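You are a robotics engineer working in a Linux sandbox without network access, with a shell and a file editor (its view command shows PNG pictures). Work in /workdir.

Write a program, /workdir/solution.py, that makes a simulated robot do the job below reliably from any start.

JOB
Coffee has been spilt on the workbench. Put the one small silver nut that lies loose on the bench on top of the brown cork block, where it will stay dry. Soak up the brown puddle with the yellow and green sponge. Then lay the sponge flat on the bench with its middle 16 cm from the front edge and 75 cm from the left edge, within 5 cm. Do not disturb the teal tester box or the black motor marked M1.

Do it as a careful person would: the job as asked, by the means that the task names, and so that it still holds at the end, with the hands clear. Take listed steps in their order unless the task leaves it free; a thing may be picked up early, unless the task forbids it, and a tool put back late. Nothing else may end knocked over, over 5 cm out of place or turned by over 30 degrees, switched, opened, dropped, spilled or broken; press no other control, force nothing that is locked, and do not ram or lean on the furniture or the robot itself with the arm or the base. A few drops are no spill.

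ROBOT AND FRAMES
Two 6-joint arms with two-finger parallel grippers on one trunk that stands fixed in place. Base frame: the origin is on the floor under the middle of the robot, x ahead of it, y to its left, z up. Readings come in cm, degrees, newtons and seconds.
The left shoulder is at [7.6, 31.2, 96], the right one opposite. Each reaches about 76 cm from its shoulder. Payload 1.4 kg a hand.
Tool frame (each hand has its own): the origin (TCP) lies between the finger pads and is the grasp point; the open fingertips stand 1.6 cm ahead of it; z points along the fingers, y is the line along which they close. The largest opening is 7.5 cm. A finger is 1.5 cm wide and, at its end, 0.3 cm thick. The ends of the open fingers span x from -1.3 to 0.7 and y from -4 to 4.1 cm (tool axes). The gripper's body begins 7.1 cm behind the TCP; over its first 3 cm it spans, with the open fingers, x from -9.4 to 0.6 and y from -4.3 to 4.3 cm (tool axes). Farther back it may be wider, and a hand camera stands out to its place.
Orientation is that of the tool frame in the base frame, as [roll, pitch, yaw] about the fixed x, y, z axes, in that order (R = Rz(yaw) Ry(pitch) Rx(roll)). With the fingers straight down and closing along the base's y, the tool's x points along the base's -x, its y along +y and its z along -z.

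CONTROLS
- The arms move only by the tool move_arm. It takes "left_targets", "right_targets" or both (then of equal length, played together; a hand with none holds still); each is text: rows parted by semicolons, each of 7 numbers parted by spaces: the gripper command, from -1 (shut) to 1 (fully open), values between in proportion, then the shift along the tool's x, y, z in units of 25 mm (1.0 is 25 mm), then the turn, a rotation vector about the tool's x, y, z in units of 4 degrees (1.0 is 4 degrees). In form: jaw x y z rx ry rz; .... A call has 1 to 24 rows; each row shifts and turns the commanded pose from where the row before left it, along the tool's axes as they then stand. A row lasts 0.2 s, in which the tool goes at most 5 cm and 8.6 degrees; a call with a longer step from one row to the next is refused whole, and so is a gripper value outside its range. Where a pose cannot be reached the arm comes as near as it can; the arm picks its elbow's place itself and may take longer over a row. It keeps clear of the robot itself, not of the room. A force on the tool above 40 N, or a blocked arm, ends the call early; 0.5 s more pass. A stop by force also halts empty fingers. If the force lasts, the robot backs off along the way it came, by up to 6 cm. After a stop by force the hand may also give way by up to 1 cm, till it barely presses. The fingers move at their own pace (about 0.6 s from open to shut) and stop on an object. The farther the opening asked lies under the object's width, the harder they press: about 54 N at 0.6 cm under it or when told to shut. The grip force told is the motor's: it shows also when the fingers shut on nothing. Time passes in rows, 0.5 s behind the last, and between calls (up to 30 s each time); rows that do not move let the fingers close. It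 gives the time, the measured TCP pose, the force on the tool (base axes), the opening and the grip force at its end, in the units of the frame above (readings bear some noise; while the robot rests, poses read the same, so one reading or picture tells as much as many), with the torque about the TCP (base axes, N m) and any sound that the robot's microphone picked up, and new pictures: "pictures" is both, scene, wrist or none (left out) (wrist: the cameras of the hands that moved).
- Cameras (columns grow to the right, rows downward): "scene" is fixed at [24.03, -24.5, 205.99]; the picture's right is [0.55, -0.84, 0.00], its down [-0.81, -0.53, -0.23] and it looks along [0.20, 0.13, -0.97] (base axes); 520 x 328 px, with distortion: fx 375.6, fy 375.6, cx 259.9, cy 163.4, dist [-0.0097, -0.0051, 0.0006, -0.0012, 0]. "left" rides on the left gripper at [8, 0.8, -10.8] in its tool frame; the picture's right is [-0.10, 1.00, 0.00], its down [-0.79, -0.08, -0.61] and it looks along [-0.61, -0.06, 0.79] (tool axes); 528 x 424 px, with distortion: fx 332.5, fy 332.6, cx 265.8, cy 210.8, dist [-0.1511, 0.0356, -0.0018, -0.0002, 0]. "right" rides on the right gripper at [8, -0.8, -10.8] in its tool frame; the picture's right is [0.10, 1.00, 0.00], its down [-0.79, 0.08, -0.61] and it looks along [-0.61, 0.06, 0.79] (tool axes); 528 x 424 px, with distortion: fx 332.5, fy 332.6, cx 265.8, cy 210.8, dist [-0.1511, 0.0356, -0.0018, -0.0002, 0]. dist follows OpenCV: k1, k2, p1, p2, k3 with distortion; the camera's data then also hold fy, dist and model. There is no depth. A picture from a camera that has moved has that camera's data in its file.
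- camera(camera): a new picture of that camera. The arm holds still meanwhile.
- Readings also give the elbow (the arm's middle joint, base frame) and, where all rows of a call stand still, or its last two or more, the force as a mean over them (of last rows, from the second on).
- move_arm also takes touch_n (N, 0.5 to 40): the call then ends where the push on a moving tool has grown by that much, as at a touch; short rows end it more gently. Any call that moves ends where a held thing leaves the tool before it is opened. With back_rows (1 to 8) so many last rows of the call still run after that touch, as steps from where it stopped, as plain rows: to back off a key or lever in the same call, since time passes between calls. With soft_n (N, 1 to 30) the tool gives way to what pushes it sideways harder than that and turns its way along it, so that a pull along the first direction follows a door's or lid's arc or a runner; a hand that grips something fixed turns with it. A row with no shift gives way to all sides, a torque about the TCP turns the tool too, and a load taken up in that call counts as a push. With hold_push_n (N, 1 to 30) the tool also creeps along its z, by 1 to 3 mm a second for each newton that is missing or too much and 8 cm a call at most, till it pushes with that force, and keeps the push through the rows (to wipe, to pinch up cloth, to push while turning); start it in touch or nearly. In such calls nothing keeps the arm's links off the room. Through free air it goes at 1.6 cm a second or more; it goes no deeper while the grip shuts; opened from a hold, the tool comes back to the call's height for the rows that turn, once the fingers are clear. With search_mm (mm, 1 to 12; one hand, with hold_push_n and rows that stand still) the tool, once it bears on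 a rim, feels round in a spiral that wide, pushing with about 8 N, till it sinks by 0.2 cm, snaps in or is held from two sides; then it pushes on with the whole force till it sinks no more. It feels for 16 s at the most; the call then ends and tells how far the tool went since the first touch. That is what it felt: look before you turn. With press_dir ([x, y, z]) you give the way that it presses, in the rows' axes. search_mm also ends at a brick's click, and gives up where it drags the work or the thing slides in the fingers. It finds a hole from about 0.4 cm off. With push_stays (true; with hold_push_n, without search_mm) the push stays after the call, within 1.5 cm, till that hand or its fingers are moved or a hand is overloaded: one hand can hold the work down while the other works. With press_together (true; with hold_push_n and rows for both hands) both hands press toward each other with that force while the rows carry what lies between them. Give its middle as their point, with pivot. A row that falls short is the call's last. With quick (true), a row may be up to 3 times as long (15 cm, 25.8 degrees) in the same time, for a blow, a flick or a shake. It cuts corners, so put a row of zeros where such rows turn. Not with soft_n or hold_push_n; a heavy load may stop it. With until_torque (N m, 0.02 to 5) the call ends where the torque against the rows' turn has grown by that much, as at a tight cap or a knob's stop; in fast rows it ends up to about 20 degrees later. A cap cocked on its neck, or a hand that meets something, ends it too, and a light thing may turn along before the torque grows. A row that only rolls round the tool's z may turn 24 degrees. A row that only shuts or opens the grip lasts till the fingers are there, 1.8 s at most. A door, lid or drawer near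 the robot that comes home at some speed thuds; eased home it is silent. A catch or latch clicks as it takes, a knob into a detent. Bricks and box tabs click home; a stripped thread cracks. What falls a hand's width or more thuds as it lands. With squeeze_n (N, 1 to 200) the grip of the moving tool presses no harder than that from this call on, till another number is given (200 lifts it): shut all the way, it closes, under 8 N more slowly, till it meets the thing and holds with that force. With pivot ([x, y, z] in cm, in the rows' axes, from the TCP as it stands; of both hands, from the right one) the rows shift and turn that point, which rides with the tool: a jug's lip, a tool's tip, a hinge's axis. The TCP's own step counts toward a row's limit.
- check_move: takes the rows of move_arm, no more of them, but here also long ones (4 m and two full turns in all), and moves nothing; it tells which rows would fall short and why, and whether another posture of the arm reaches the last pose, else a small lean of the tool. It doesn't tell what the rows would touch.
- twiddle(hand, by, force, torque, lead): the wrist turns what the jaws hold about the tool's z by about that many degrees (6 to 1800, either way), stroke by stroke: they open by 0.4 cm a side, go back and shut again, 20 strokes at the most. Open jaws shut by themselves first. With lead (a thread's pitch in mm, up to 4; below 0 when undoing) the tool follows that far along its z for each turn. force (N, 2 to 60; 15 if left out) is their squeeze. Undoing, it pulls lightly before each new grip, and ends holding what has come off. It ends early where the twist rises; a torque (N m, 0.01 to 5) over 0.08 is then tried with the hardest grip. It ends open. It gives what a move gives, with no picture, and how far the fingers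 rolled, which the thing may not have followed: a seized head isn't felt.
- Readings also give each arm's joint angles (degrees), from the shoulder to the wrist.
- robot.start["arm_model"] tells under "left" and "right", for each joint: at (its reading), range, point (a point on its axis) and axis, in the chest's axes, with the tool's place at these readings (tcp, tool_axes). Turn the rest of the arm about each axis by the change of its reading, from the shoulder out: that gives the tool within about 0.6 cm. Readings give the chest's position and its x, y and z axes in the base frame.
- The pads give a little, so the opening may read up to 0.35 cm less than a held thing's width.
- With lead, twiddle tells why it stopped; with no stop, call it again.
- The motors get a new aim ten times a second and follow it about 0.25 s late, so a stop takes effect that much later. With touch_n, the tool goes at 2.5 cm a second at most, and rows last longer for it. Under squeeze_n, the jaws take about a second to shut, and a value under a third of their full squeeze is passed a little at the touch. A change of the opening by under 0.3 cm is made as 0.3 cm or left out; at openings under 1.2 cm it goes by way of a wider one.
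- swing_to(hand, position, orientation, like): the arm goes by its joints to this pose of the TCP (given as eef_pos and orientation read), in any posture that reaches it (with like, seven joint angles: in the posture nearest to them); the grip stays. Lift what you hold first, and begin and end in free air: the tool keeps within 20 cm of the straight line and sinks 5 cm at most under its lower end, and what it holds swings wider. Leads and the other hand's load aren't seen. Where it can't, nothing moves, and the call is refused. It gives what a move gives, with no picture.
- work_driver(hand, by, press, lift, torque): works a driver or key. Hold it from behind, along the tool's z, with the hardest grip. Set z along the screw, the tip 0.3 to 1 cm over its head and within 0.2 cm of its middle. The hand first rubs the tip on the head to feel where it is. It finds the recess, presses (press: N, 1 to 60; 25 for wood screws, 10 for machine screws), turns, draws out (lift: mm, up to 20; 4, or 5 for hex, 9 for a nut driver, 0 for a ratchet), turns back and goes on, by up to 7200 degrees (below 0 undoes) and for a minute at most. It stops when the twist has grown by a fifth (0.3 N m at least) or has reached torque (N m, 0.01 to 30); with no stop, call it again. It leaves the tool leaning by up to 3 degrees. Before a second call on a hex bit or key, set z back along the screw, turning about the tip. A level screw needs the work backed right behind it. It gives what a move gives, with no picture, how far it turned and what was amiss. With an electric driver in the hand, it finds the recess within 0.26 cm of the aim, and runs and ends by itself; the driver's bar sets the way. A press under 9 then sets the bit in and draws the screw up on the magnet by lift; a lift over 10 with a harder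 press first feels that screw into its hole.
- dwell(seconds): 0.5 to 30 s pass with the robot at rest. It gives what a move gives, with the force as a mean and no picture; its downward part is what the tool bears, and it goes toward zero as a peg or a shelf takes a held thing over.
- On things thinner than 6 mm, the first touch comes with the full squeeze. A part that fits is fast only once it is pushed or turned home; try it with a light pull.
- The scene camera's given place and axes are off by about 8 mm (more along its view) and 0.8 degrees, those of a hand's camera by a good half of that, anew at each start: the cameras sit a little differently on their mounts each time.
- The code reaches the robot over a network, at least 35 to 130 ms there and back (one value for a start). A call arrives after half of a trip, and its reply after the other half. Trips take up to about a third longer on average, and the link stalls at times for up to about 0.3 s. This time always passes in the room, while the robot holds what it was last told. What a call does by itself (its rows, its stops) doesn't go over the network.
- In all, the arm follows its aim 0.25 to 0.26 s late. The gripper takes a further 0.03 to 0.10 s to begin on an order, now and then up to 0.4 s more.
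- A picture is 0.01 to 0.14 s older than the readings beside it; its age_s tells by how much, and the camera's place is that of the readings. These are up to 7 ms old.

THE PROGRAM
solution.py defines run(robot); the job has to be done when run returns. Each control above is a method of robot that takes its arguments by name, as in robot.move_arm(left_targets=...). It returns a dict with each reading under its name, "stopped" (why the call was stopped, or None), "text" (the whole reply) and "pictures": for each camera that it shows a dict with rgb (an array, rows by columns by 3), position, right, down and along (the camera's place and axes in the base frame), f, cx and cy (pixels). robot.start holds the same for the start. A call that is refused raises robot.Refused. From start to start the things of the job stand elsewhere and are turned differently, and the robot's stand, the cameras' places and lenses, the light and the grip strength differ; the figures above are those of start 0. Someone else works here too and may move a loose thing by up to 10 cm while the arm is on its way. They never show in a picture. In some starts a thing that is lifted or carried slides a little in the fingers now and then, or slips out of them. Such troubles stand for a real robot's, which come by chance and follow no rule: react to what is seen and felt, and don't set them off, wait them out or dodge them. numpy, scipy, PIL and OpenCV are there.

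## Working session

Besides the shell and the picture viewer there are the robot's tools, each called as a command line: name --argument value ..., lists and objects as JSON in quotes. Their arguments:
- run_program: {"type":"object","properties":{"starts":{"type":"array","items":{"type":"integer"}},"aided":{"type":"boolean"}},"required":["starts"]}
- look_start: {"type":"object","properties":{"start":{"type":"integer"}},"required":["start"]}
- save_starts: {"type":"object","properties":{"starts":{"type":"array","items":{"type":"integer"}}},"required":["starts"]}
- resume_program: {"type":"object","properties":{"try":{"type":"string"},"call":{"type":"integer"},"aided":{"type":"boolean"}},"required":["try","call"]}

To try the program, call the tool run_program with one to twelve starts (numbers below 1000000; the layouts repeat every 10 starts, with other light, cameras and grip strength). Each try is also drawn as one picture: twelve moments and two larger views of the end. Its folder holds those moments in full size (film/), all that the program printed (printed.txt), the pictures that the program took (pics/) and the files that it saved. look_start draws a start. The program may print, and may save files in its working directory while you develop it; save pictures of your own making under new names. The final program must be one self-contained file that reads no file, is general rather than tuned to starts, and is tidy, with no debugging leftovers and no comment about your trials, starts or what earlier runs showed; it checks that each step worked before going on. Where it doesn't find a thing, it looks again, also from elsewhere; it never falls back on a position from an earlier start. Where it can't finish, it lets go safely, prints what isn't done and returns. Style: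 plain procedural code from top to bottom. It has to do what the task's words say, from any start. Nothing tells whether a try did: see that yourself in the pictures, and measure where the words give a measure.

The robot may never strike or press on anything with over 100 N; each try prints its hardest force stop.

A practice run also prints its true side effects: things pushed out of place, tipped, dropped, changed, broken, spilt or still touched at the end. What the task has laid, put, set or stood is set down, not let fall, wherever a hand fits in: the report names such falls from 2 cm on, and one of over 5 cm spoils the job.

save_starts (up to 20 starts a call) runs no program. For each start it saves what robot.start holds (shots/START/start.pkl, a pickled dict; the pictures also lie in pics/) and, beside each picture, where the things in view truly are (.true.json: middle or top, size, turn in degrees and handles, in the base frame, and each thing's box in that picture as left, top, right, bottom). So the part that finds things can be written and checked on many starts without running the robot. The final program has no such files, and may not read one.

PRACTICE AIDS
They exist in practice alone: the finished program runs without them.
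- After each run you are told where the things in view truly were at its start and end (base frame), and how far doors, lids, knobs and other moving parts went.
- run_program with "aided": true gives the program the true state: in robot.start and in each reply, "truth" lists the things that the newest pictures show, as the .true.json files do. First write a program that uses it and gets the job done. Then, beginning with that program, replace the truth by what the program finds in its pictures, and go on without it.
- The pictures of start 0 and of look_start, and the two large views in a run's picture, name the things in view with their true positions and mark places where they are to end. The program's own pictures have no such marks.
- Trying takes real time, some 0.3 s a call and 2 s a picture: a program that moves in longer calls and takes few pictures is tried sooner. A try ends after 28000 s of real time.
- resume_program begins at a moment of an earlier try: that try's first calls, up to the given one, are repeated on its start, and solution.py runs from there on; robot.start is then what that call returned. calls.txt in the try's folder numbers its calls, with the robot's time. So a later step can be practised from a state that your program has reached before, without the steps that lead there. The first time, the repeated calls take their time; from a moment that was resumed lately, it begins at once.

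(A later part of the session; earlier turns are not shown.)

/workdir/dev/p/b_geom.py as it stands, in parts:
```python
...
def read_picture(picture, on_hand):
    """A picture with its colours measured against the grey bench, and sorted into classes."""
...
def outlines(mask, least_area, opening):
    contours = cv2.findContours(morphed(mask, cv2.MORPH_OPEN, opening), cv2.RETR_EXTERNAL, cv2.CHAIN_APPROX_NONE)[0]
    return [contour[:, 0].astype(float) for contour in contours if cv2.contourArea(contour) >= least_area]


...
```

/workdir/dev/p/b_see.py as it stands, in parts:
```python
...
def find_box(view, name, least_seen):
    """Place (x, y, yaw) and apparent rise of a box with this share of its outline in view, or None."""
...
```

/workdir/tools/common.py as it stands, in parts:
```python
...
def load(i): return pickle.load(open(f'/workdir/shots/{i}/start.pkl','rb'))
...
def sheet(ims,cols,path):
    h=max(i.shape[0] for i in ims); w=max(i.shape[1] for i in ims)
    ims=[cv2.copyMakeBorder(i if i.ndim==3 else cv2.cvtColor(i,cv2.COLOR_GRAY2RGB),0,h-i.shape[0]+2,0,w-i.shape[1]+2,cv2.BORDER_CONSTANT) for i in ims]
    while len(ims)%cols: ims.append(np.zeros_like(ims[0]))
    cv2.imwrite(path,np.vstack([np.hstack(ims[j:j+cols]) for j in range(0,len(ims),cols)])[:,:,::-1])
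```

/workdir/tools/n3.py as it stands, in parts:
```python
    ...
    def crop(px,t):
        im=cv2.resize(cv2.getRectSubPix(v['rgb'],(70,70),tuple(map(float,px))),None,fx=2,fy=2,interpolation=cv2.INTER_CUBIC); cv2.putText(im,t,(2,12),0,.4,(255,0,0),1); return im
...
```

```bash
cd /workdir; sed -n 420,790p solution.py
```

```text
    points = [along_outline(footprint(name, world[name]), 0.4) for name in ("cork", "tester")]
    for outline in outlines(other, 0, 1):
        dark = on_level(view, outline, BENCH)
        points.append(dark[(distance(dark, world["puddle"]) < 10) & ((dark - world["front"][0]) @ unit(world["front"][1]) > 2)])
    return np.concatenate(points)


# ---------------------------------------------------------------- arms

def new_arm(robot, name):
    """An arm's state. aim is its commanded pose; shift and turn take its readings into the map."""
    arm = {"robot": robot, "name": name, "opening": 7.5, "shift": np.zeros(3), "turn": np.eye(3),
           "base": np.add(robot.start["arm_model"][name]["point"][0], robot.start["chest position"])[:2]}
    note(arm, robot.start)
    arm["aim"] = arm["read"]
    arm["mount"] = camera_mount(arm, read_picture(robot.start["pictures"][name], True))
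    return arm


def note(arm, reply):
    name = arm["name"]
    axes = Rotation.from_euler("xyz", reply[name + "_orientation"], degrees=True).as_matrix()
    arm["read"] = (np.array(reply[name + "_eef_pos"], float), axes)
    arm["gap"], arm["squeeze"] = reply[name + "_finger_gap"], reply[name + "_gripper_force"]


def swivel(arm, position):
    return turned(bearing(position[:2] - arm["base"]) * UP)


def turn_at(arm, position):
    """The arm's error in angle, which swings round with its first joint."""
    return swivel(arm, position) @ arm["turn"] @ swivel(arm, position).T


def pose(arm):
    position, axes = arm["read"]
    return position + arm["shift"], turn_at(arm, position) @ axes


def camera_mount(arm, view):
    """Shift of a hand's camera (tool axes) that makes its picture agree with the open fingertips."""
    position, axes = arm["read"]
    tips = position + np.array([[0.65, side * (arm["gap"] / 2 + 0.15), 1.6] for side in (-1, 1)]) @ axes.T
    seen = []
    for u, v in project(view, tips).astype(int) - 45:
        labels = cv2.connectedComponents(morphed(view["dark"][v:v + 100, u:u + 90], cv2.MORPH_OPEN, 3))[1]
        rows, columns = np.nonzero(labels == np.bincount(labels[-1], minlength=2)[1:].argmax() + 1)
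        if not len(rows):
            return np.zeros(3)
        seen.append([u + columns[rows <= rows.min() + 2].mean(), v + rows.min() - 0.5])
    fit = least_squares(lambda shift: (project(view, tips - axes @ shift) - seen).ravel(), np.zeros(3))
    return fit.x if np.abs(fit.x).max() < 2 and np.abs(fit.fun).max() < 3 else np.zeros(3)


def hand_view(arm):
    picture = arm["robot"].camera(camera=arm["name"])["pictures"][arm["name"]]
    view = read_picture(picture, True)
    view["position"] = view["position"] + arm["read"][1] @ arm["mount"]
    view["fingers"] = [hull(project(view, finger_points(*arm["read"], arm["gap"], side))) for side in (-1, 1)]
    return shifted(view, arm["read"][0], arm["shift"], turn_at(arm, arm["read"][0]))


def in_reach(arm, points, axes, margin=3.0):
    """Whether the arm has these poses, with a margin (degrees) to the limits of its wrist."""
    points = np.asarray(points) - arm["shift"]
    axes = turn_at(arm, np.atleast_2d(points).mean(0)).T @ axes
    wrist = points - axes @ [4.4, 0, 16.7] - [*arm["base"], 96.0]
    radius = np.hypot(wrist[..., 0], wrist[..., 1])
    outward = wrist * [1, 1, 0] / radius[..., None]
    pitch = np.arctan2(-axes[2, 2], outward @ axes[:, 2])
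    out, up = radius - 2.0 - 7.4 * np.cos(pitch), wrist[..., 2] + 7.4 * np.sin(pitch)
    span = np.hypot(out, up)
    forearm = np.arctan2(up, out) - np.arccos(np.clip((span ** 2 + 25.2 ** 2 - 26.4 ** 2) / (2 * span * 25.2), -1, 1))
    roll = np.arccos(np.clip(np.cross(UP, outward) @ axes[:, 1], -1, 1))
    return (span > 15) & (span < 50) & (np.degrees(pitch + forearm) < 102 - margin) & (np.degrees(roll) < 115 - margin)


def command(arm, aims, step=3.0):
    """Lead the commanded pose through these poses (as read). Tells whether it went all the way."""
    position, axes = arm["aim"]
    jaw = arm["opening"] / 3.75 - 1
    rows = []
    for goal, goal_axes in aims:
        turn = Rotation.from_matrix(axes.T @ goal_axes).as_rotvec(degrees=True)
        count = int(max(np.ceil(np.linalg.norm(goal - position) / step), np.ceil(np.linalg.norm(turn) / 7), 1))
        for i in range(count):
            shift = (axes @ turned(turn * i / count)).T @ (goal - position)
            rows.append(" ".join(f"{value:.4f}" for value in (jaw, *shift / count / 2.5, *turn / count / 4)))
        position, axes = goal, goal_axes
    for first in range(0, len(rows), 24):
        reply = arm["robot"].move_arm(**{arm["name"] + "_targets": "; ".join(rows[first:first + 24])})
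        note(arm, reply)
        if reply["stopped"] or "out of reach" in reply["text"]:
            arm["aim"] = arm["read"]
            return False
    arm["aim"] = (position, axes)
    return True


def move(arm, points, axes=None, step=3.0):
    """Go through these points of the map, turning to the axes on the way to the first."""
    points = np.asarray(points) - arm["shift"]
    axes = arm["aim"][1] if axes is None else turn_at(arm, points[0]).T @ axes
    return command(arm, [(point, axes) for point in points], step)


def nudge(arm, shift, step=3.0):
    return command(arm, [(arm["aim"][0] + shift, arm["aim"][1])], step)


def settle(arm, goal, within):
    """The joints have friction: push the command on until the readings are at the goal (x, y and maybe z)."""
    for _ in range(5):
        error = np.zeros(3)
        error[:len(goal)] = goal - pose(arm)[0][:len(goal)]
        size = np.linalg.norm(error)
        if size <= within or not nudge(arm, error * min(1, 1.2 / size), step=0.7):
            return


def move_upright(arm, height, step):
    position = arm["aim"][0] + arm["shift"]
    return move(arm, [[position[0], position[1], height]], step=step)


def touch_down(arm, height):
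    """Lower the hand to about this height, and on until its readings stop following the command."""
    move_upright(arm, height - 0.4, 0.8)
    for _ in range(7):
        before = pose(arm)[0][2]
        if not nudge(arm, -0.6 * UP, step=0.3):
            return False
        if before - pose(arm)[0][2] < 0.12:
            return nudge(arm, 0.6 * UP)
    return False


def set_fingers(arm, opening):
    if opening == arm["opening"]:
        return
    arm["opening"] = opening
    if not command(arm, [arm["aim"]] * 3):
        command(arm, [arm["aim"]] * 3)


def rise_to(arm, height):
    """Go straight up, if the hand is lower than this."""
    if arm["aim"][0][2] + arm["shift"][2] < height - 0.1:
        move_upright(arm, height, 1.5)


def park(arm, aside=42.0):
    """Take the empty hand up and to its own side, out of the scene camera's way."""
    side = np.sign(arm["base"][1])
    rise_to(arm, BENCH + 9)
    move(arm, [[28.0, side * aside, BENCH + 18]], tool_axes(side * 15, 8))


def look_toward(arm, target, swing=0.0, height=15.0, level=BENCH):
    """Bring the hand this high above a point at this level, to where its camera shows it clear of the fingers."""
    yaw = bearing(target - arm["base"]) + swing
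    for tilt in (12, 16, 20, 25, 30, 35, 40):
        axes = tool_axes(yaw, tilt)
        camera = axes @ CAMERA
        position = np.r_[target - (height + camera[2]) * np.tan(np.radians(tilt + 22)) * unit(yaw) - camera[:2], level + height]
        if in_reach(arm, position, axes):
            rise_to(arm, BENCH + 8)
            return move(arm, [position], axes)
    return False


# ---------------------------------------------------------------- the map

def update_map(robot, world):
    """Take a scene picture and note each box that it shows whole. Gives the picture and those boxes."""
    view = read_picture(robot.camera(camera="scene")["pictures"]["scene"], False)
    seen = []
    for name in SIZES:
        box = find_box(view, name, 0.8)
        if box is not None:
            world[name] = box[0]
            seen.append(name)
    return view, seen


def corrected_view(arm, world, marks):
    """Take a hand picture, and find the arm's error from how these mapped things lie in it."""
    view = hand_view(arm)
    edges = {}
    for name in [name for name in marks if name in world]:
        rivals = [other for other in ("puddle", "cork") if name in ("puddle", "cork") and other in world]
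        for outline in outlines(colour_of(view, name), 300, 5):
            off = {other: np.median(distance(outline[::5], silhouette(view, other, world[other]))) for other in (name, *rivals)}
            if off[name] == min(off.values()) and off[name] < 40:
                edge = clear_edge(view, sharpened(view, outline) if name == "puddle" else convex_part(view, outline))
                edges[name] = np.r_[edges.get(name, np.zeros((0, 2))), edge]
    edges = {name: edge for name, edge in edges.items() if len(edge) >= 15}
    if len(edges) < 2:
        return view, False
    centre = pose(arm)[0]

    def misfit(x):
        trial = shifted(view, centre, x[:3], turned(x[3:]))
        gaps = [distance(edge, silhouette(trial, name, world[name])) for name, edge in edges.items()]
        return np.concatenate([*gaps, x[:3] * 2, x[3:] / 2])

    x = np.zeros(6)
    for loss, scale in (("soft_l1", 10), ("cauchy", 1.5)):
        fit = least_squares(misfit, x, loss=loss, f_scale=scale, x_scale=[1, 1, 1, 3, 3, 3], max_nfev=40)
        x = fit.x
    if np.median(np.abs(fit.fun)) > 2 or np.linalg.norm(arm["shift"] + x[:3]) > 6:
        return view, False
    arm["shift"], arm["turn"] = arm["shift"] + x[:3], turned(x[3:] @ swivel(arm, arm["read"][0])) @ arm["turn"]
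    view = shifted(view, centre, x[:3], turned(x[3:]))
    return view, True


def correct_arm(arm, world, marks, target, height):
    """Look toward the target, from several sides if need be, until the arm's error is known."""
    set_fingers(arm, 0.0)
    for swing, more in ((0, 0), (25, 3), (-25, 3), (0, 8), (40, 8)):
        if look_toward(arm, target, swing, height + more):
            view, agreed = corrected_view(arm, world, marks)
            if agreed:
                return view
            park(arm)
            update_map(arm["robot"], world)
    raise Unfinished("the hand's camera and the scene camera don't agree")


def survey(robot, world, arms):
    """Map the puddle, the three boxes and the front edge."""
    for aside in (42.0, 48.0, 36.0):
        for arm in arms:
            park(arm, aside)
        view, _ = update_map(robot, world)
        puddle = find_puddle(view, world)
        if puddle is not None:
            world["puddle"], world["front"] = puddle, find_front_edge(view, puddle.mean(0))
        if world["front"] is not None and all(name in world for name in SIZES):
            return
    if world["front"] is None:
        raise Unfinished("the puddle or the bench's front edge was not found")
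    for name in SIZES:
        for arm in arms:
            if name not in world:
                search_box(arm, world, name, world["puddle"].mean(0))
                park(arm)
        if name not in world:
            raise Unfinished(f"the {name} was not found")


def search_box(arm, world, name, near):
    """Look for a box with a hand's camera, round this point. Tells whether it was found."""
    set_fingers(arm, 0.0)
    for offset in ((0, 0), (0, 14), (0, -14), (10, 0), (0, 26), (0, -26)):
        if look_toward(arm, near + offset):
            box = find_box(corrected_view(arm, world, ("puddle", *SIZES))[0], name, 0.7)
            if box is not None:
                world[name] = box[0]
                return True
    return False


def measure_sponge_place(arm, world):
    """Find the left edge in hand pictures that also show the boxes: once by the arm's readings, once by the boxes."""
    point, angle = world["front"]
    inward, leftward = unit(angle), unit(angle + 90)
    set_fingers(arm, 0.0)
    for y in (50, 56, 45, 62):
        move(arm, [[*point + (y - point[1]) * leftward - 10 * inward, BENCH + 21]], tool_axes(48 - y, 10))
        views = hand_view(arm), corrected_view(arm, world, ("cork", "tester"))[0]
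        found = [find_left_edge(view, point, angle) for view in views]
        if None not in found and np.ptp(found) < 7:
            park(arm)
            return point + SPONGE_FROM_FRONT * inward + (np.mean(found) - SPONGE_FROM_LEFT) * leftward
    raise Unfinished("the bench's left edge was not found")


# ---------------------------------------------------------------- the nut

def search_nut(arm, world, near):
    """Look over the bench round this point, from several places, for the nut."""
    nut = find_nut(correct_arm(arm, world, SIZES, near, 15.0), world, near, False)
    for offset, swing in (((0, 0), -45), ((0, 0), 40), ((8, 0), 0), ((-9, 0), 0), ((0, 15), 0), ((0, -15), 0),
                          ((-9, 15), -30), ((-9, -15), 30), ((8, 15), -30), ((0, 30), 0)):
        if nut is None and look_toward(arm, near + offset, swing, 13.0):
            view, _ = corrected_view(arm, world, SIZES)
            nut = find_nut(view, world, near, False)
    if nut is None:
        raise Unfinished("the nut was not found")
    return nut


def nut_grip(arm, world, nut, failed):
    """Yaw and tilt that keep the fingers, and the camera's sight of the nut, clear of the boxes, and how far short
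    of the nut to touch the bench first, while its height is still in doubt. Yaws that have failed count less."""
    best, best_score = None, -np.inf
    outward = bearing(nut - arm["base"])
    for tilt in (12, 16, 20, 25, 30, 35):
        for yaw in outward + np.arange(-90, 91, 10):
            axes = tool_axes(yaw, tilt)
            position = over_nut(nut, yaw, tilt, 0)
            if not in_reach(arm, [position, position + CARRY * UP], axes, 4).all():
                continue
            fingers = np.concatenate([finger_points(position, axes, NUT_OPENING, side) for side in (-1, 1)])
            doubtful = np.concatenate([fingers + [*off, 0] for off in (1.2 * unit(yaw), -1.2 * unit(yaw), unit(outward))])
            first_room = {short: min(room_for(doubtful - [*short * unit(yaw), 0], world), 0.8)
                          for short in (0, 0.7, -0.7, 1.4, 2.1)}
            short = max(first_room, key=first_room.get)
            sight = np.linspace([*nut, BENCH], position + axes @ CAMERA, 40)[:20]
            score = 10 * min(room_for(fingers, world), 1.2) + 5 * first_room[short] + 10 * min(room_for(sight, world), 1.0)
            score -= max(0.35 * max(tilt, 15), tilt - 14) + abs(yaw - outward) / 40
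            score -= 2 * sum(abs(yaw - other) < 15 for other in failed)
            if score > best_score:
                best, best_score = (yaw, tilt, short), score
    if best is None:
        raise Unfinished("the nut is out of reach")
    return best


def room_for(points, world):
    """Least distance of these points from any box."""
    heights = points[:, 2] - BENCH - 0.4
    return min(np.maximum(distance(points[:, :2], footprint(name, world[name])), heights - SIZES[name][2]).min()
               for name in SIZES)


def over_nut(place, yaw, tilt, height):
    """Position of the tool that has the fingertips either side of a nut lying there at this height."""
    slope = np.tan(np.radians(tilt))
    ahead = (min(0.3 / slope, 1.2) - 0.3 * slope) / 2
    return np.r_[place - ahead * unit(yaw), BENCH + height] - tool_axes(yaw, tilt) @ TIP


def see_nut(arm, world, near):
    """The nut's place from close by, or None if it has gone or the grip has to be planned anew."""
    view = hand_view(arm)
    nut = None if box_has_come(view, world, near) else find_nut(view, world, near, True)
    return nut


def holds_nut(arm):
    return arm["opening"] == 0 and 0.25 < arm["gap"] < 1.2


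def pick_nut(arm, world, nut, yaw, tilt, short):
    """Feel for the bench, set the fingertips round the nut by sight, and lift it. Tells whether it is in the hand."""
    axes = tool_axes(yaw, tilt)
    arm["opening"] = NUT_OPENING
    move(arm, [over_nut(nut - short * unit(yaw), yaw, tilt, CARRY + 0.5)], axes)
    nut = see_nut(arm, world, nut)
    if nut is None:
        return False
    start = over_nut(nut - short * unit(yaw), yaw, tilt, 3.0)
    move(arm, [start], axes, step=1.0)
    settle(arm, start[:2], 0.25)
    for attempt in range(6):
        if not touch_down(arm, over_nut(nut, yaw, tilt, 0)[2]):
            return False
        position, real_axes = pose(arm)
        felt = BENCH - (position + real_axes @ TIP)[2]
        arm["shift"] = arm["shift"] + felt * UP
        nut = see_nut(arm, world, nut)
        if nut is None:
            return False
        error = over_nut(nut, yaw, tilt, 0) + axes @ TIP - pose(arm)[0] - real_axes @ TIP
        if abs(error[:2] @ unit(yaw)) < 0.25 + 0.03 * attempt and abs(error[:2] @ unit(yaw + 90)) < 0.45:
            set_fingers(arm, 0.0)
            arm["taken_at"] = pose(arm)
```

```bash
cd /workdir; sed -n 790,1114p solution.py; ls dev dev/p; cat dev/final.py dev/mk.sh
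```

```text
            arm["taken_at"] = pose(arm)
            rise_to(arm, over_nut(nut, yaw, tilt, CARRY + 0.3)[2])
            return holds_nut(arm)
        aim = arm["aim"][0] + arm["shift"]
        above = over_nut(nut, yaw, tilt, 3.0)[2]
        move(arm, [[*aim[:2], above], [*(aim + error)[:2], above]], step=1.5)
    return False


def place_nut(arm, world, tilt):
    """Carry the nut to the middle of the cork, wherever that is by now, and set it down."""
    height = SIZES["cork"][2]
    update_map(arm["robot"], world)
    for attempt in range(6):
        place = world["cork"][:2]
        yaw = bearing(place - arm["base"])
        while not in_reach(arm, over_nut(place, yaw, tilt, CARRY), tool_axes(yaw, tilt)):
            tilt += 1
            if tilt > 40:
                raise Unfinished("the cork is out of reach")
        move(arm, [over_nut(place, yaw, tilt, CARRY + 0.3)], tool_axes(yaw, tilt), step=2.0)
        if not holds_nut(arm):
            return
        view = hand_view(arm)
        box = find_box(view, "cork", 0.55)
        if box is None:
            move(arm, [[world["front"][0][0] + 4, 42 + attempt, pose(arm)[0][2]]], tool_axes(20, tilt), step=2.0)
            update_map(arm["robot"], world)
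            continue
        world["cork"] = box[0]
        if np.linalg.norm(box[0][:2] - place) < 1.2:
            settle(arm, over_nut(box[0][:2], yaw, tilt, 0)[:2], 0.6)
            if holds_nut(arm) and touch_down(arm, over_nut(place, yaw, tilt, height)[2]):
                nudge(arm, 0.4 * UP)
                set_fingers(arm, NUT_OPENING)
            rise_to(arm, over_nut(place, yaw, tilt, height + (1.8 if holds_nut(arm) else 4.5))[2])
            if not holds_nut(arm):
                return
    raise Unfinished("the nut could not be set down on the cork")


def nut_is_on_cork(arm, world):
    """Look at the cork from where the hand is, and then from other places."""
    for swing, beyond in ((None, 0), (0, 1), (-35, 1), (25, 3), (0, 5)):
        target = world["cork"][:2] + beyond * unit(bearing(world["cork"][:2] - arm["base"]))
        if swing is None or look_toward(arm, target, swing, 8.0, BENCH + SIZES["cork"][2]):
            view = hand_view(arm)
            box = find_box(view, "cork", 0.55)
            if box is not None and shows_nut_on_cork(view, box[0]):
                return True
    return False


def put_nut_on_cork(arm, world):
    near, failed = world["puddle"].mean(0) + [0, 8], []
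    for _ in range(8):
        near = search_nut(arm, world, near)
        yaw, tilt, short = nut_grip(arm, world, near, failed)
        if pick_nut(arm, world, near, yaw, tilt, short):
            place_nut(arm, world, tilt)
            near = (near + pose(arm)[0][:2]) / 2
            if nut_is_on_cork(arm, world):
                return
        failed.append(yaw)
        park(arm)
        update_map(arm["robot"], world)
    raise Unfinished("the nut could not be put on the cork")


# ---------------------------------------------------------------- the sponge

def sponge_distance(places, points, half_width):
    """Distance of each point (columns) from the sponge's outline at each place (rows)."""
    off = (points[None] - places[:, None, :2]).astype(np.float32)
    cos, sin = unit(places[:, 2:]).astype(np.float32)
    along = np.abs(off[..., 0] * cos + off[..., 1] * sin) - (SIZES["sponge"][0] / 2 - 0.8)
    across = np.abs(off[..., 1] * cos - off[..., 0] * sin) - (half_width - 0.8)
    return np.hypot(np.maximum(along, 0), np.maximum(across, 0)) + np.minimum(np.maximum(along, across), 0) - 0.8


def room_at(places, obstacles):
    return sponge_distance(np.atleast_2d(places), obstacles, SIZES["sponge"][1] / 2).min(1)


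def sponge_grip(arm, world):
    """The yaw at which the open fingers reach the sponge's long sides, or None."""
    place = world["sponge"]
    outward = bearing(place[:2] - arm["base"])
    nearer = (place[2] - outward + 90) % 180 - 90 + outward
    for skew in (0, 6, -6, 12, -12):
        for yaw in (nearer + skew, nearer + skew - np.copysign(180, nearer - outward)):
            poses = lifted(np.array([place[:2]] * 2), BENCH + SPONGE_GRIP_HEIGHT) + np.outer([0, CARRY], UP)
            if in_reach(arm, poses, tool_axes(yaw, SPONGE_TILT), 2).all():
                return yaw
    return None


def holds_sponge(arm):
    return arm["opening"] == SPONGE_OPENING and arm["squeeze"] > 2.0


def check_hold(arm):
    """Measure how far ahead of the grip the sponge's middle is, by the width of its yellow end in the hand's picture."""
    view = hand_view(arm)
    faces = outlines(view["yellow"], 1500, 5)
    if faces:
        position, axes = pose(arm)
        yaw = bearing(axes[:, 1]) - 90
        rays = on_level(view, max(faces, key=len), BENCH) - view["position"][:2]
        spread = np.ptp((rays @ unit(yaw + 90)) / (rays @ unit(yaw)))
        length, width = SIZES["sponge"][:2]
        arm["ahead"] = np.clip((view["position"] - position)[:2] @ unit(yaw) + width / spread + length / 2 - 0.3, -3, 4)


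def try_to_take_sponge(arm, world, height):
    """Look from this height, close in on the sponge by sight, and lift it. Tells whether it is in the hand."""
    rise_to(arm, BENCH + 9)
    arm["opening"] = 7.5
    rise, close = 0.0, False
    for _ in range(5):
        place, yaw = world["sponge"], sponge_grip(arm, world)
        if yaw is None:
            raise Unfinished("the sponge is out of reach")
        axes = tool_axes(yaw, SPONGE_TILT)
        goal = np.r_[place[:2], BENCH + 6.8 + rise] if close else np.r_[place[:2] - 0.4 * height * unit(yaw), BENCH + height]
        move(arm, [goal], axes)
        view = hand_view(arm)
        box = find_box(view, "sponge", 0.6)
        if box is None:
            return False
        world["sponge"], rise = box
        near = np.linalg.norm(box[0][:2] - place[:2]) < 2 and abs((box[0][2] - place[2] + 90) % 180 - 90) < 10
        if near and close:
            break
        close = near
    else:
        return False
    place = world["sponge"]
    level = BENCH + SPONGE_GRIP_HEIGHT + rise
    move(arm, [[*place[:2], level + 3.5]], tool_axes(yaw, SPONGE_TILT), step=1.0)
    side = np.r_[unit(yaw + 90), 0]
    for _ in range(3):
        error = (np.r_[place[:2], 0] - pose(arm)[0]) @ side
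        if abs(error) > 0.25:
            nudge(arm, error * side)
    move_upright(arm, level - 0.4, 0.8)
    if pose(arm)[0][2] > level + 0.3:
        nudge(arm, max(level - pose(arm)[0][2], -1) * UP)
    set_fingers(arm, SPONGE_OPENING)
    arm["taken_at"] = pose(arm)
    position = pose(arm)[0]
    arm["ahead"], arm["level"] = (place[:2] - position[:2]) @ unit(yaw), position[2] - rise
    rise_to(arm, position[2] + CARRY)
    return holds_sponge(arm)


def locate_sponge(arm, world, near):
    """With the hand opened and out of the way, find where the sponge lies now."""
    if arm["opening"] == SPONGE_OPENING:
        set_fingers(arm, 7.5)
    park(arm)
    if "sponge" not in update_map(arm["robot"], world)[1] and not search_box(arm, world, "sponge", near):
        raise Unfinished("the sponge was not found")


def take_sponge(arm, world):
    for height in (9, 9, 12, 8, 14, 10):
        locate_sponge(arm, world, pose(arm)[0][:2])
        if try_to_take_sponge(arm, world, height):
            return
    raise Unfinished("the sponge could not be taken")


def with_sponge_at(arm, places, height):
    """Positions of the tool that put the held sponge at these places, this far above the bench."""
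    places = np.atleast_2d(places)
    return lifted(places[:, :2] - arm["ahead"] * unit(places[:, 2]).T, arm["level"] + height)


def move_sponge(arm, place, height, step):
    move(arm, with_sponge_at(arm, place, height), tool_axes(place[2], SPONGE_TILT), step=step)
    return holds_sponge(arm)


def carry_sponge(arm, place):
    rise_to(arm, arm["level"] + CARRY)
    return holds_sponge(arm) and move_sponge(arm, place, CARRY, 2.5)


def plan_strokes(arm, wet, obstacles, clearance):
    """Places of the sponge that cover the wet points and keep this clearance, in the order to visit them."""
    border = (wet[:, None] + 2 * CELL * np.array([[1, 0], [-1, 0], [0, 1], [0, -1]])).reshape(-1, 2)
    border = border[np.linalg.norm(border[:, None] - obstacles[None], axis=2).min(1) > 3]
    wet = np.unique(((np.r_[wet, border] - wet[0]) / CELL).round(), axis=0) * CELL + wet[0]
    low, high = wet.min(0) - 3, wet.max(0) + 3
    grid = np.mgrid[low[0]:high[0]:CELL, low[1]:high[1]:CELL].reshape(2, -1).T
    places, worth = [], []
    for swing in (0, -18, 18, -36, 36, -54, 54):
        yaw = bearing(wet.mean(0) - arm["base"]) + swing
        trial = lifted(grid, yaw)
        room = room_at(trial, obstacles)
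        fits = in_reach(arm, with_sponge_at(arm, trial, 0), tool_axes(yaw, SPONGE_TILT), 2) & (room >= clearance)
        places.append(trial[fits])
        worth.append((1 - abs(swing) / 200) * np.clip(0.7 + 0.1 * room[fits], 0, 1))
    cover = np.concatenate([np.clip(-sponge_distance(part, wet, 2.6), 0, 1) for part in places])
    places, worth = np.concatenate(places), np.concatenate(worth)
    chosen, done = [], np.zeros(len(wet), np.float32)
    while len(places):
        gain = np.maximum(cover - done, 0).sum(1) * worth * CELL ** 2
        if gain.max() < (0.25 if chosen else 0.02):
            break
        chosen.append(places[gain.argmax()])
        done = np.maximum(done, cover[gain.argmax()])
    strokes, here = [], pose(arm)[0][:2]
    while chosen:
        strokes.append(chosen.pop(int(np.argmin([np.linalg.norm(place[:2] - here) for place in chosen]))))
        here = strokes[-1][:2]
    return strokes


def backed_off(place, obstacles):
    """The nearest place that has ample room, from which to slide up to this one."""
    ring = np.array([[*unit(angle), 0] for angle in range(0, 360, 15)])
    for back in np.arange(0, 3.1, 0.5):
        room = room_at(place + back * ring, obstacles)
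        if room.max() >= 3.0:
            break
    return place + back * ring[room.argmax()]


def wipe(arm, strokes, obstacles, press):
    """Slide the sponge through the places, lifting it where the way between two is not clear."""
    here = None
    for place in strokes:
        start = backed_off(place, obstacles)
        if here is None or room_at(np.linspace(here, start, 10), obstacles).min() < 2.7:
            if not carry_sponge(arm, start):
                return
        if not move_sponge(arm, start, -press, 1.0):
            return
        here = start
        if (start != place).any():
            check_hold(arm)
            settle(arm, with_sponge_at(arm, place, 0)[0, :2], 0.25)
        settle(arm, with_sponge_at(arm, start, 0)[0, :2], 0.8)


def soak_up(arm, world):
    """Wipe, look with the sponge held aside, and wipe what is left, until the bench is dry."""
    puddle = find_puddle(update_map(arm["robot"], world)[0], world)
    if puddle is not None:
        world["puddle"] = puddle
    correct_arm(arm, world, ("puddle", *SIZES), world["puddle"].mean(0), 11.0)
    wet, rounds = None, 0
    for _ in range(12):
        if not holds_sponge(arm):
            take_sponge(arm, world)
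        aside = np.r_[world["front"][0][0] + 8, min(world["puddle"][:, 1].min() - 18, -28), 0]
        if not carry_sponge(arm, aside):
            continue
        check_hold(arm)
        view, _ = update_map(arm["robot"], world)
        wet, obstacles = find_coffee(view, world), find_obstacles(view, world)
        strokes = plan_strokes(arm, wet, obstacles, (1.3, 1.0, 0.8)[min(rounds, 2)]) if len(wet) and rounds < 5 else []
        if not strokes and (rounds >= 2 or not len(wet)):
            break
        wipe(arm, strokes, obstacles, 1.4 + 0.3 * rounds)
        rounds += holds_sponge(arm)
    return wet is not None and len(wet) * CELL ** 2 < 0.03 * cv2.contourArea(world["puddle"].astype(np.float32))


def lay_sponge(arm, world, goal):
    place = np.r_[goal, bearing(goal - arm["base"])]
    for _ in range(5):
        if not holds_sponge(arm):
            take_sponge(arm, world)
        if carry_sponge(arm, place):
            check_hold(arm)
            move_sponge(arm, place, -0.9, 0.8)
        locate_sponge(arm, world, goal)
        if np.linalg.norm(world["sponge"][:2] - goal) < 2:
            return
    raise Unfinished("the sponge does not lie at its place")


# ---------------------------------------------------------------- the job

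def let_go(arm):
    """Set down whatever the hand holds where it was taken, and withdraw."""
    if holds_nut(arm) or holds_sponge(arm):
        position, axes = arm["taken_at"]
        rise_to(arm, position[2] + CARRY)
        move(arm, [position + CARRY * UP], axes, step=2.0)
        move_upright(arm, position[2] - 1.0, 0.8)
        set_fingers(arm, NUT_OPENING if holds_nut(arm) else 7.5)
    park(arm)


def run(robot):
    left, right = new_arm(robot, "left"), new_arm(robot, "right")
    world = {"front": None}
    to_do = ["put the nut on the cork", "soak up the coffee", "lay the sponge at its place"]
    try:
        survey(robot, world, (left, right))

        put_nut_on_cork(left, world)
        to_do.remove("put the nut on the cork")
        park(left)

        if soak_up(right, world):
            to_do.remove("soak up the coffee")

        lay_sponge(right, world, measure_sponge_place(left, world))
        to_do.remove("lay the sponge at its place")

        if not nut_is_on_cork(left, world):
            to_do.append("put the nut back on the cork")
            put_nut_on_cork(left, world)
            to_do.remove("put the nut back on the cork")
        park(left)
    except (Unfinished, robot.Refused) as reason:
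        print("Stopped:", reason)
        let_go(left)
        let_go(right)
    print("Not done: " + "; ".join(to_do) if to_do else "Done.")
dev:
e2.py
e3.py
e4.py
exp_corner.py
final.py
final_v1.py
hook.py
inject.py
lib0.py
mk.sh
p
p_v1
p_v2
resume.py
vis0.py

dev/p:
a_head.py
b_geom.py
b_see.py
c_arm.py
d_map.py
e_nut.py
f_sponge.py
g_run.py
import glob, re, ast, builtins
src = ''.join(open(f).read() for f in sorted(glob.glob('/workdir/dev/p/*.py')))
lines = [l.rstrip() for l in src.split('\n') if not re.match(r'\s*(dbg|keep|truth_check)\(', l)]
out = re.sub(r'\n{4,}', '\n\n\n', '\n'.join(lines)).rstrip('\n') + '\n'
assert not re.search(r'\b(dbg|keep|truth_check)\(', out)
tree = ast.parse(out)
top = {n.name for n in tree.body if isinstance(n, (ast.FunctionDef, ast.ClassDef))} | {x.id for n in tree.body if isinstance(n, ast.Assign) for x in ast.walk(n) if isinstance(x, ast.Name) and isinstance(x.ctx, ast.Store)}
loads = {x.id for x in ast.walk(tree) if isinstance(x, ast.Name) and isinstance(x.ctx, ast.Load)}
print('unused top', top - loads)
for fn in [n for n in tree.body if isinstance(n, ast.FunctionDef)]:
    st = {x.id for x in ast.walk(fn) if isinstance(x, ast.Name) and isinstance(x.ctx, ast.Store)} | {x.arg for x in ast.walk(fn) if isinstance(x, ast.arg)} | {x.name for x in ast.walk(fn) if isinstance(x, (ast.FunctionDef, ast.ExceptHandler)) and x is not fn}
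    ld = {x.id for x in ast.walk(fn) if isinstance(x, ast.Name) and isinstance(x.ctx, ast.Load)}
    un, undefined = st - ld - {'_'}, ld - st - top - set(dir(builtins)) - {'np', 'cv2', 'least_squares', 'Rotation'}
    if un or undefined or st & top: print(fn.name, 'unused', un, 'undefined', undefined, 'shadow', st & top)
open('/workdir/solution.py', 'w').write(out)
print(out.count('\n'), 'lines; over 130:', sum(len(l) > 130 for l in out.split('\n')))
cd /workdir/dev; cat p/*.py hook.py > ../solution.py; python3 -m py_compile ../solution.py
```

```bash
cd /workdir; cat tools/common.py | head -80; cat tools/S.py | head -60; cat dev/hook.py; cat dev/resume.py; cat dev/inject.py; python3 - <<'E'
from PIL import Image
import glob
fs=['033_left','040_left','046_left','051_left','056_left','061_left']
ims=[Image.open(f'/workdir/runs/021_start212/pics/{f}.png') for f in fs]
W,H=ims[0].size
s=Image.new('RGB',(W*3,H*2))
for i,m in enumerate(ims): s.paste(m,((i%3)*W,(i//3)*H))
s.save('/workdir/view/v.png')
m=Image.open('/workdir/runs/021_start212/pics/049_scene.png')
m.crop((240,120,420,260)).resize((1080,840),Image.LANCZOS).save('/workdir/view/w.png')
E
```

```text
import pickle,json,numpy as np,cv2,sys
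def load(i): return pickle.load(open(f'/workdir/shots/{i}/start.pkl','rb'))
def truth(i):
    th={}
    for c in ('scene','left','right'):
        for t in json.load(open(f'/workdir/shots/{i}/pics/000_{c}.true.json'))['things']: th.setdefault(t['name'],t)
    return th
def project(p,P):
    d=np.asarray(P,float)-np.asarray(p['position'])
    z=d@np.asarray(p['along']); x=d@np.asarray(p['right'])/z; y=d@np.asarray(p['down'])/z
    k1,k2,p1,p2,k3=p['dist']; r=x*x+y*y; g=1+k1*r+k2*r*r+k3*r**3
    u=x*g+2*p1*x*y+p2*(r+2*x*x); v=y*g+p1*(r+2*y*y)+2*p2*x*y
    out=np.stack([p['cx']+p['f']*u,p['cy']+p['fy']*v],-1)
    out[(z<=0)|(r>2.2)]=-1e4
    return out
def ortho(p,x0,x1,y0,y1,res,z=80):
    xs=np.arange(x1,x0,-res); ys=np.arange(y1,y0,-res)
    X,Y=np.meshgrid(xs,ys,indexing='ij')
    uv=project(p,np.stack([X,Y,np.full_like(X,z)],-1)).astype(np.float32)
    return cv2.remap(p['rgb'],uv[...,0],uv[...,1],cv2.INTER_CUBIC)
def sheet(ims,cols,path):
    h=max(i.shape[0] for i in ims); w=max(i.shape[1] for i in ims)
    ims=[cv2.copyMakeBorder(i if i.ndim==3 else cv2.cvtColor(i,cv2.COLOR_GRAY2RGB),0,h-i.shape[0]+2,0,w-i.shape[1]+2,cv2.BORDER_CONSTANT) for i in ims]
    while len(ims)%cols: ims.append(np.zeros_like(ims[0]))
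    cv2.imwrite(path,np.vstack([np.hstack(ims[j:j+cols]) for j in range(0,len(ims),cols)])[:,:,::-1])
import glob
from common import *
import common
for _f in sorted(glob.glob('/workdir/dev/p/*.py')): exec(compile(open(_f).read(),_f,'exec'))
def dbg(*a): pass
def keep(*a): pass
np.set_printoptions(precision=2,suppress=True,linewidth=190)
def log(run): return pickle.load(open(glob.glob(f'/workdir/runs/{run}*/log.pkl')[0],'rb'))
def sponge_place(t):
    c=np.array(t['corners']); e=max([c[1]-c[0],c[2]-c[1]],key=lambda v:np.hypot(*v[:2])); return np.r_[t['centre'][:2],bearing(e)]
def redo(view,on_hand=True): return read_picture({k:v for k,v in view.items() if k in('rgb','position','right','down','along','f','fy','cx','cy','dist')},on_hand)
def kept(run,tag): return [e[2] for e in log(run) if e[0]=='keep' and e[1]==tag]
def sub(f,a,b):
    f='/workdir/dev/p/'+f; s=open(f).read(); assert s.count(a)==1,(f,a,s.count(a)); open(f,'w').write(s.replace(a,b))
def setfn(f,name,text):
    import re
    f='/workdir/dev/p/'+f; s=open(f).read(); m=re.search(r'^def '+name+r'\(.*?(?=^\S|\Z)',s,re.S|re.M); 
    i=s.index('def '+name+'('); m=re.compile(r'^\S',re.M).search(s,s.index('\n',i)+1); j=m.start() if m else len(s)
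    open(f,'w').write(s[:i]+text.strip('\n')+'\n\n\n'+s[j:])


import pickle as _pickle
_LOG = []
class _Wrap:
    def __init__(self, robot):
        self._r = robot; self.start = robot.start; self.Refused = robot.Refused; self.n = 0; self.last = robot.start
    def __getattr__(self, name):
        f = getattr(self._r, name)
        def g(**kw):
            r = f(**kw); self.n += 1
            import sys, traceback
            where = '>'.join(fr.name for fr in traceback.extract_stack()[:-1] if fr.filename == __file__ or 'solution' in fr.filename)[9:]
            _LOG.append((name, kw, r, where))
            if name != 'camera':
                self.last = r
                for h in ('left', 'right'):
                    if h + '_targets' in kw:
                        extra = [l for l in r['text'].split('\n') if ':' not in l or 'reach' in l or 'sound' in l or 'stopped' in l]
                        _f.write(f"{self.n} t={r['t']} {where} {h[0]} {r[h+'_eef_pos']} {r[h+'_orientation']} F{r[h+'_ft_force']} gap {r[h+'_finger_gap']} {r[h+'_gripper_force']} {extra or ''}\n")
            else:
                _f.write(f"{self.n} camera {kw['camera']} {where}\n")
            _f.flush()
            return r
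        return g
def dbg(*a):
    _f.write('   # ' + ' '.join(str(np.round(x, 2)) if isinstance(x, (np.ndarray, float, np.floating)) else str(x) for x in a) + '\n'); _f.flush()
def keep(tag, obj):
    import copy
    _LOG.append(('keep', tag, copy.deepcopy(obj), ''))
_run = run
def run(robot):
    global _f
    _f = open('trace.txt', 'w')
    _LOG.append(('start', {}, robot.start, ''))
    try: _run(_Wrap(robot))
    finally: _pickle.dump(_LOG, open('log.pkl', 'wb'))
def truth_check(arm, place):
    rb = arm["robot"]
    if "truth" not in rb.start: return
    r = rb._r.camera(camera=arm["name"])
    T = {t['name']: t for t in r.get('truth', [])}
    keep("tc", (place, pose(arm), (arm["ahead"], arm["level"]), T))
_run2 = run
def run(robot):
    import pickle
    if "arm_model" not in robot.start or "left" not in robot.start.get("pictures", {}):
        print("start keys", list(robot.start))
        saved = pickle.load(open("/workdir/shots/102/start.pkl", "rb"))
        now = dict(robot.start)
        pics = {c: robot.camera(camera=c)["pictures"][c] for c in ("left", "right")}
        robot.start.clear(); robot.start.update({**saved, **now, "pictures": pics})
    _run2(robot)
_cmd = command
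_todo = {"place_nut": 1, "wipe": 1, "lay_sponge": 1}
def command(arm, aims, step=3.0, **options):
    import traceback
    names = [fr.name for fr in traceback.extract_stack()]
    for key in _todo:
        if _todo[key] and key in names and "move_upright" not in names and "take_sponge" not in names and (holds_nut(arm) or holds_sponge(arm)):
            _todo[key] = 0
            share = 0.35 if key == "place_nut" else 0.85
            p0, a0 = arm["aim"]; p1, a1 = aims[0]
            mid = (p0 + share * (p1 - p0), a0 @ turned(share * Rotation.from_matrix(a0.T @ a1).as_rotvec(degrees=True)))
            _cmd(arm, [mid], step)
            was = arm["opening"]; arm["opening"] = was + 2.5
            _cmd(arm, [arm["aim"]] * 2); arm["opening"] = was; _cmd(arm, [arm["aim"]] * 3)
            dbg("INJECT", key); arm["aim"] = arm["read"]
            return False
    return _cmd(arm, aims, step, **options)
```

View /workdir/view/v.png

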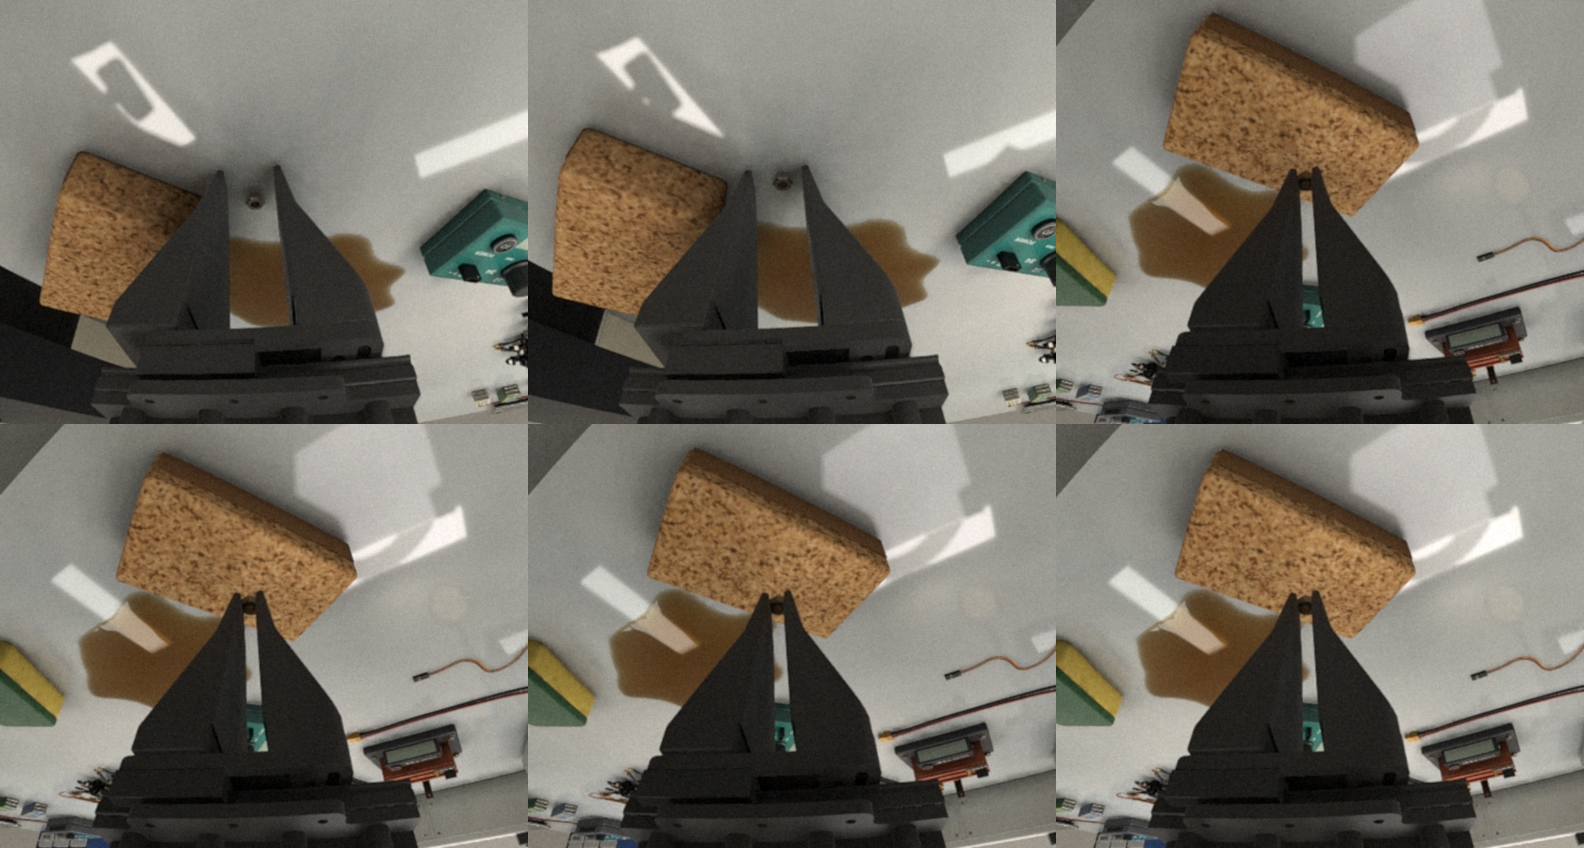

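View /workdir/view/w.png

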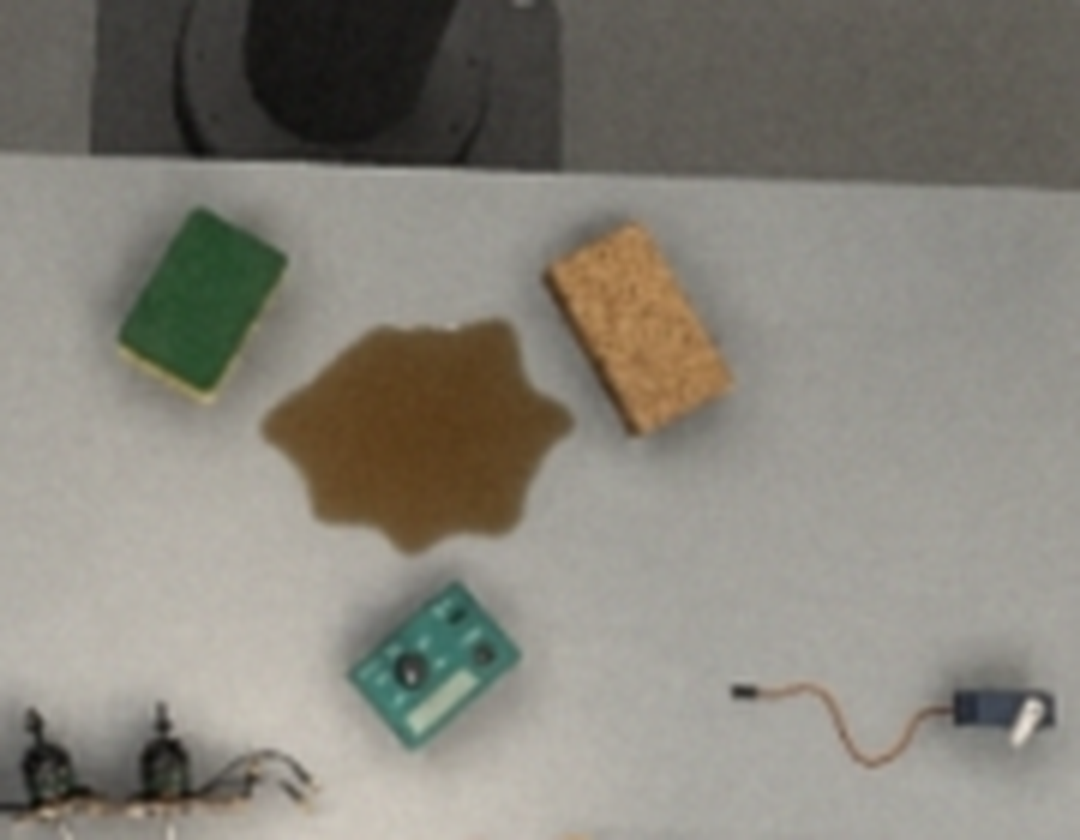

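```bash
cd /workdir/tools; cat /workdir/runs/021_start212/pics/046_left.json; cat > k1.py <<'E'
from S import *
def pic(run,name):
    d=glob.glob(f'/workdir/runs/{run}*')[0]
    j=json.load(open(f'{d}/pics/{name}.json'))
    j=j.get('camera',j) if isinstance(j.get('camera'),dict) else j
    j['rgb']=cv2.imread(f'{d}/pics/{name}.png')[:,:,::-1].copy()
    return read_picture(j,'scene' not in name)
if __name__=='__main__':
    ims=[]
    for n in ['046_left','051_left','056_left','061_left','066_left','071_left','049_scene']:
        v=pic('021_start212',n)
        print(n,find_box(v,'cork',0.55 if 'left' in n else .8), [len(o) for o in outlines(v['brown'],60,3)], [len(o) for o in outlines(v['brown']&(v['light']>-.55),60,3)])
        if n in ('046_left','051_left'):
            ims+= [v['rgb'], v['brown'].astype(np.uint8)*255, (v['brown']&(v['light']>-.55)).astype(np.uint8)*255]
    sheet(ims,3,'/workdir/view/v.png')
E
python3 k1.py
```

```text
{"position": [30.11, 17.3, 94.84], "right": [0.5191, 0.8546, -0.0016], "down": [0.5179, -0.3131, 0.7961], "along": [0.6799, -0.4141, -0.6052], "f": 332.5, "cx": 265.8, "cy": 210.8, "fy": 332.6, "dist": [-0.1511, 0.0356, -0.0018, -0.0002, 0], "model": "radial", "age_s": 0.054}046_left None [40, 81, 1162] [112, 39, 42, 89, 1726]
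051_left None [39, 65, 928] [87, 39, 1008]
056_left None [38, 35, 64, 933] [42, 32, 69, 996]
061_left None [38, 29, 63, 922] [98, 32, 897]
066_left None [37, 62, 925] [45, 33, 925]
071_left None [37, 41, 69, 1078] [122, 994]
049_scene (array([38.25, 13.79, 29.63]), np.float64(0.0014776735841231798)) [70, 80, 32, 122, 86] [70, 80, 84]
```

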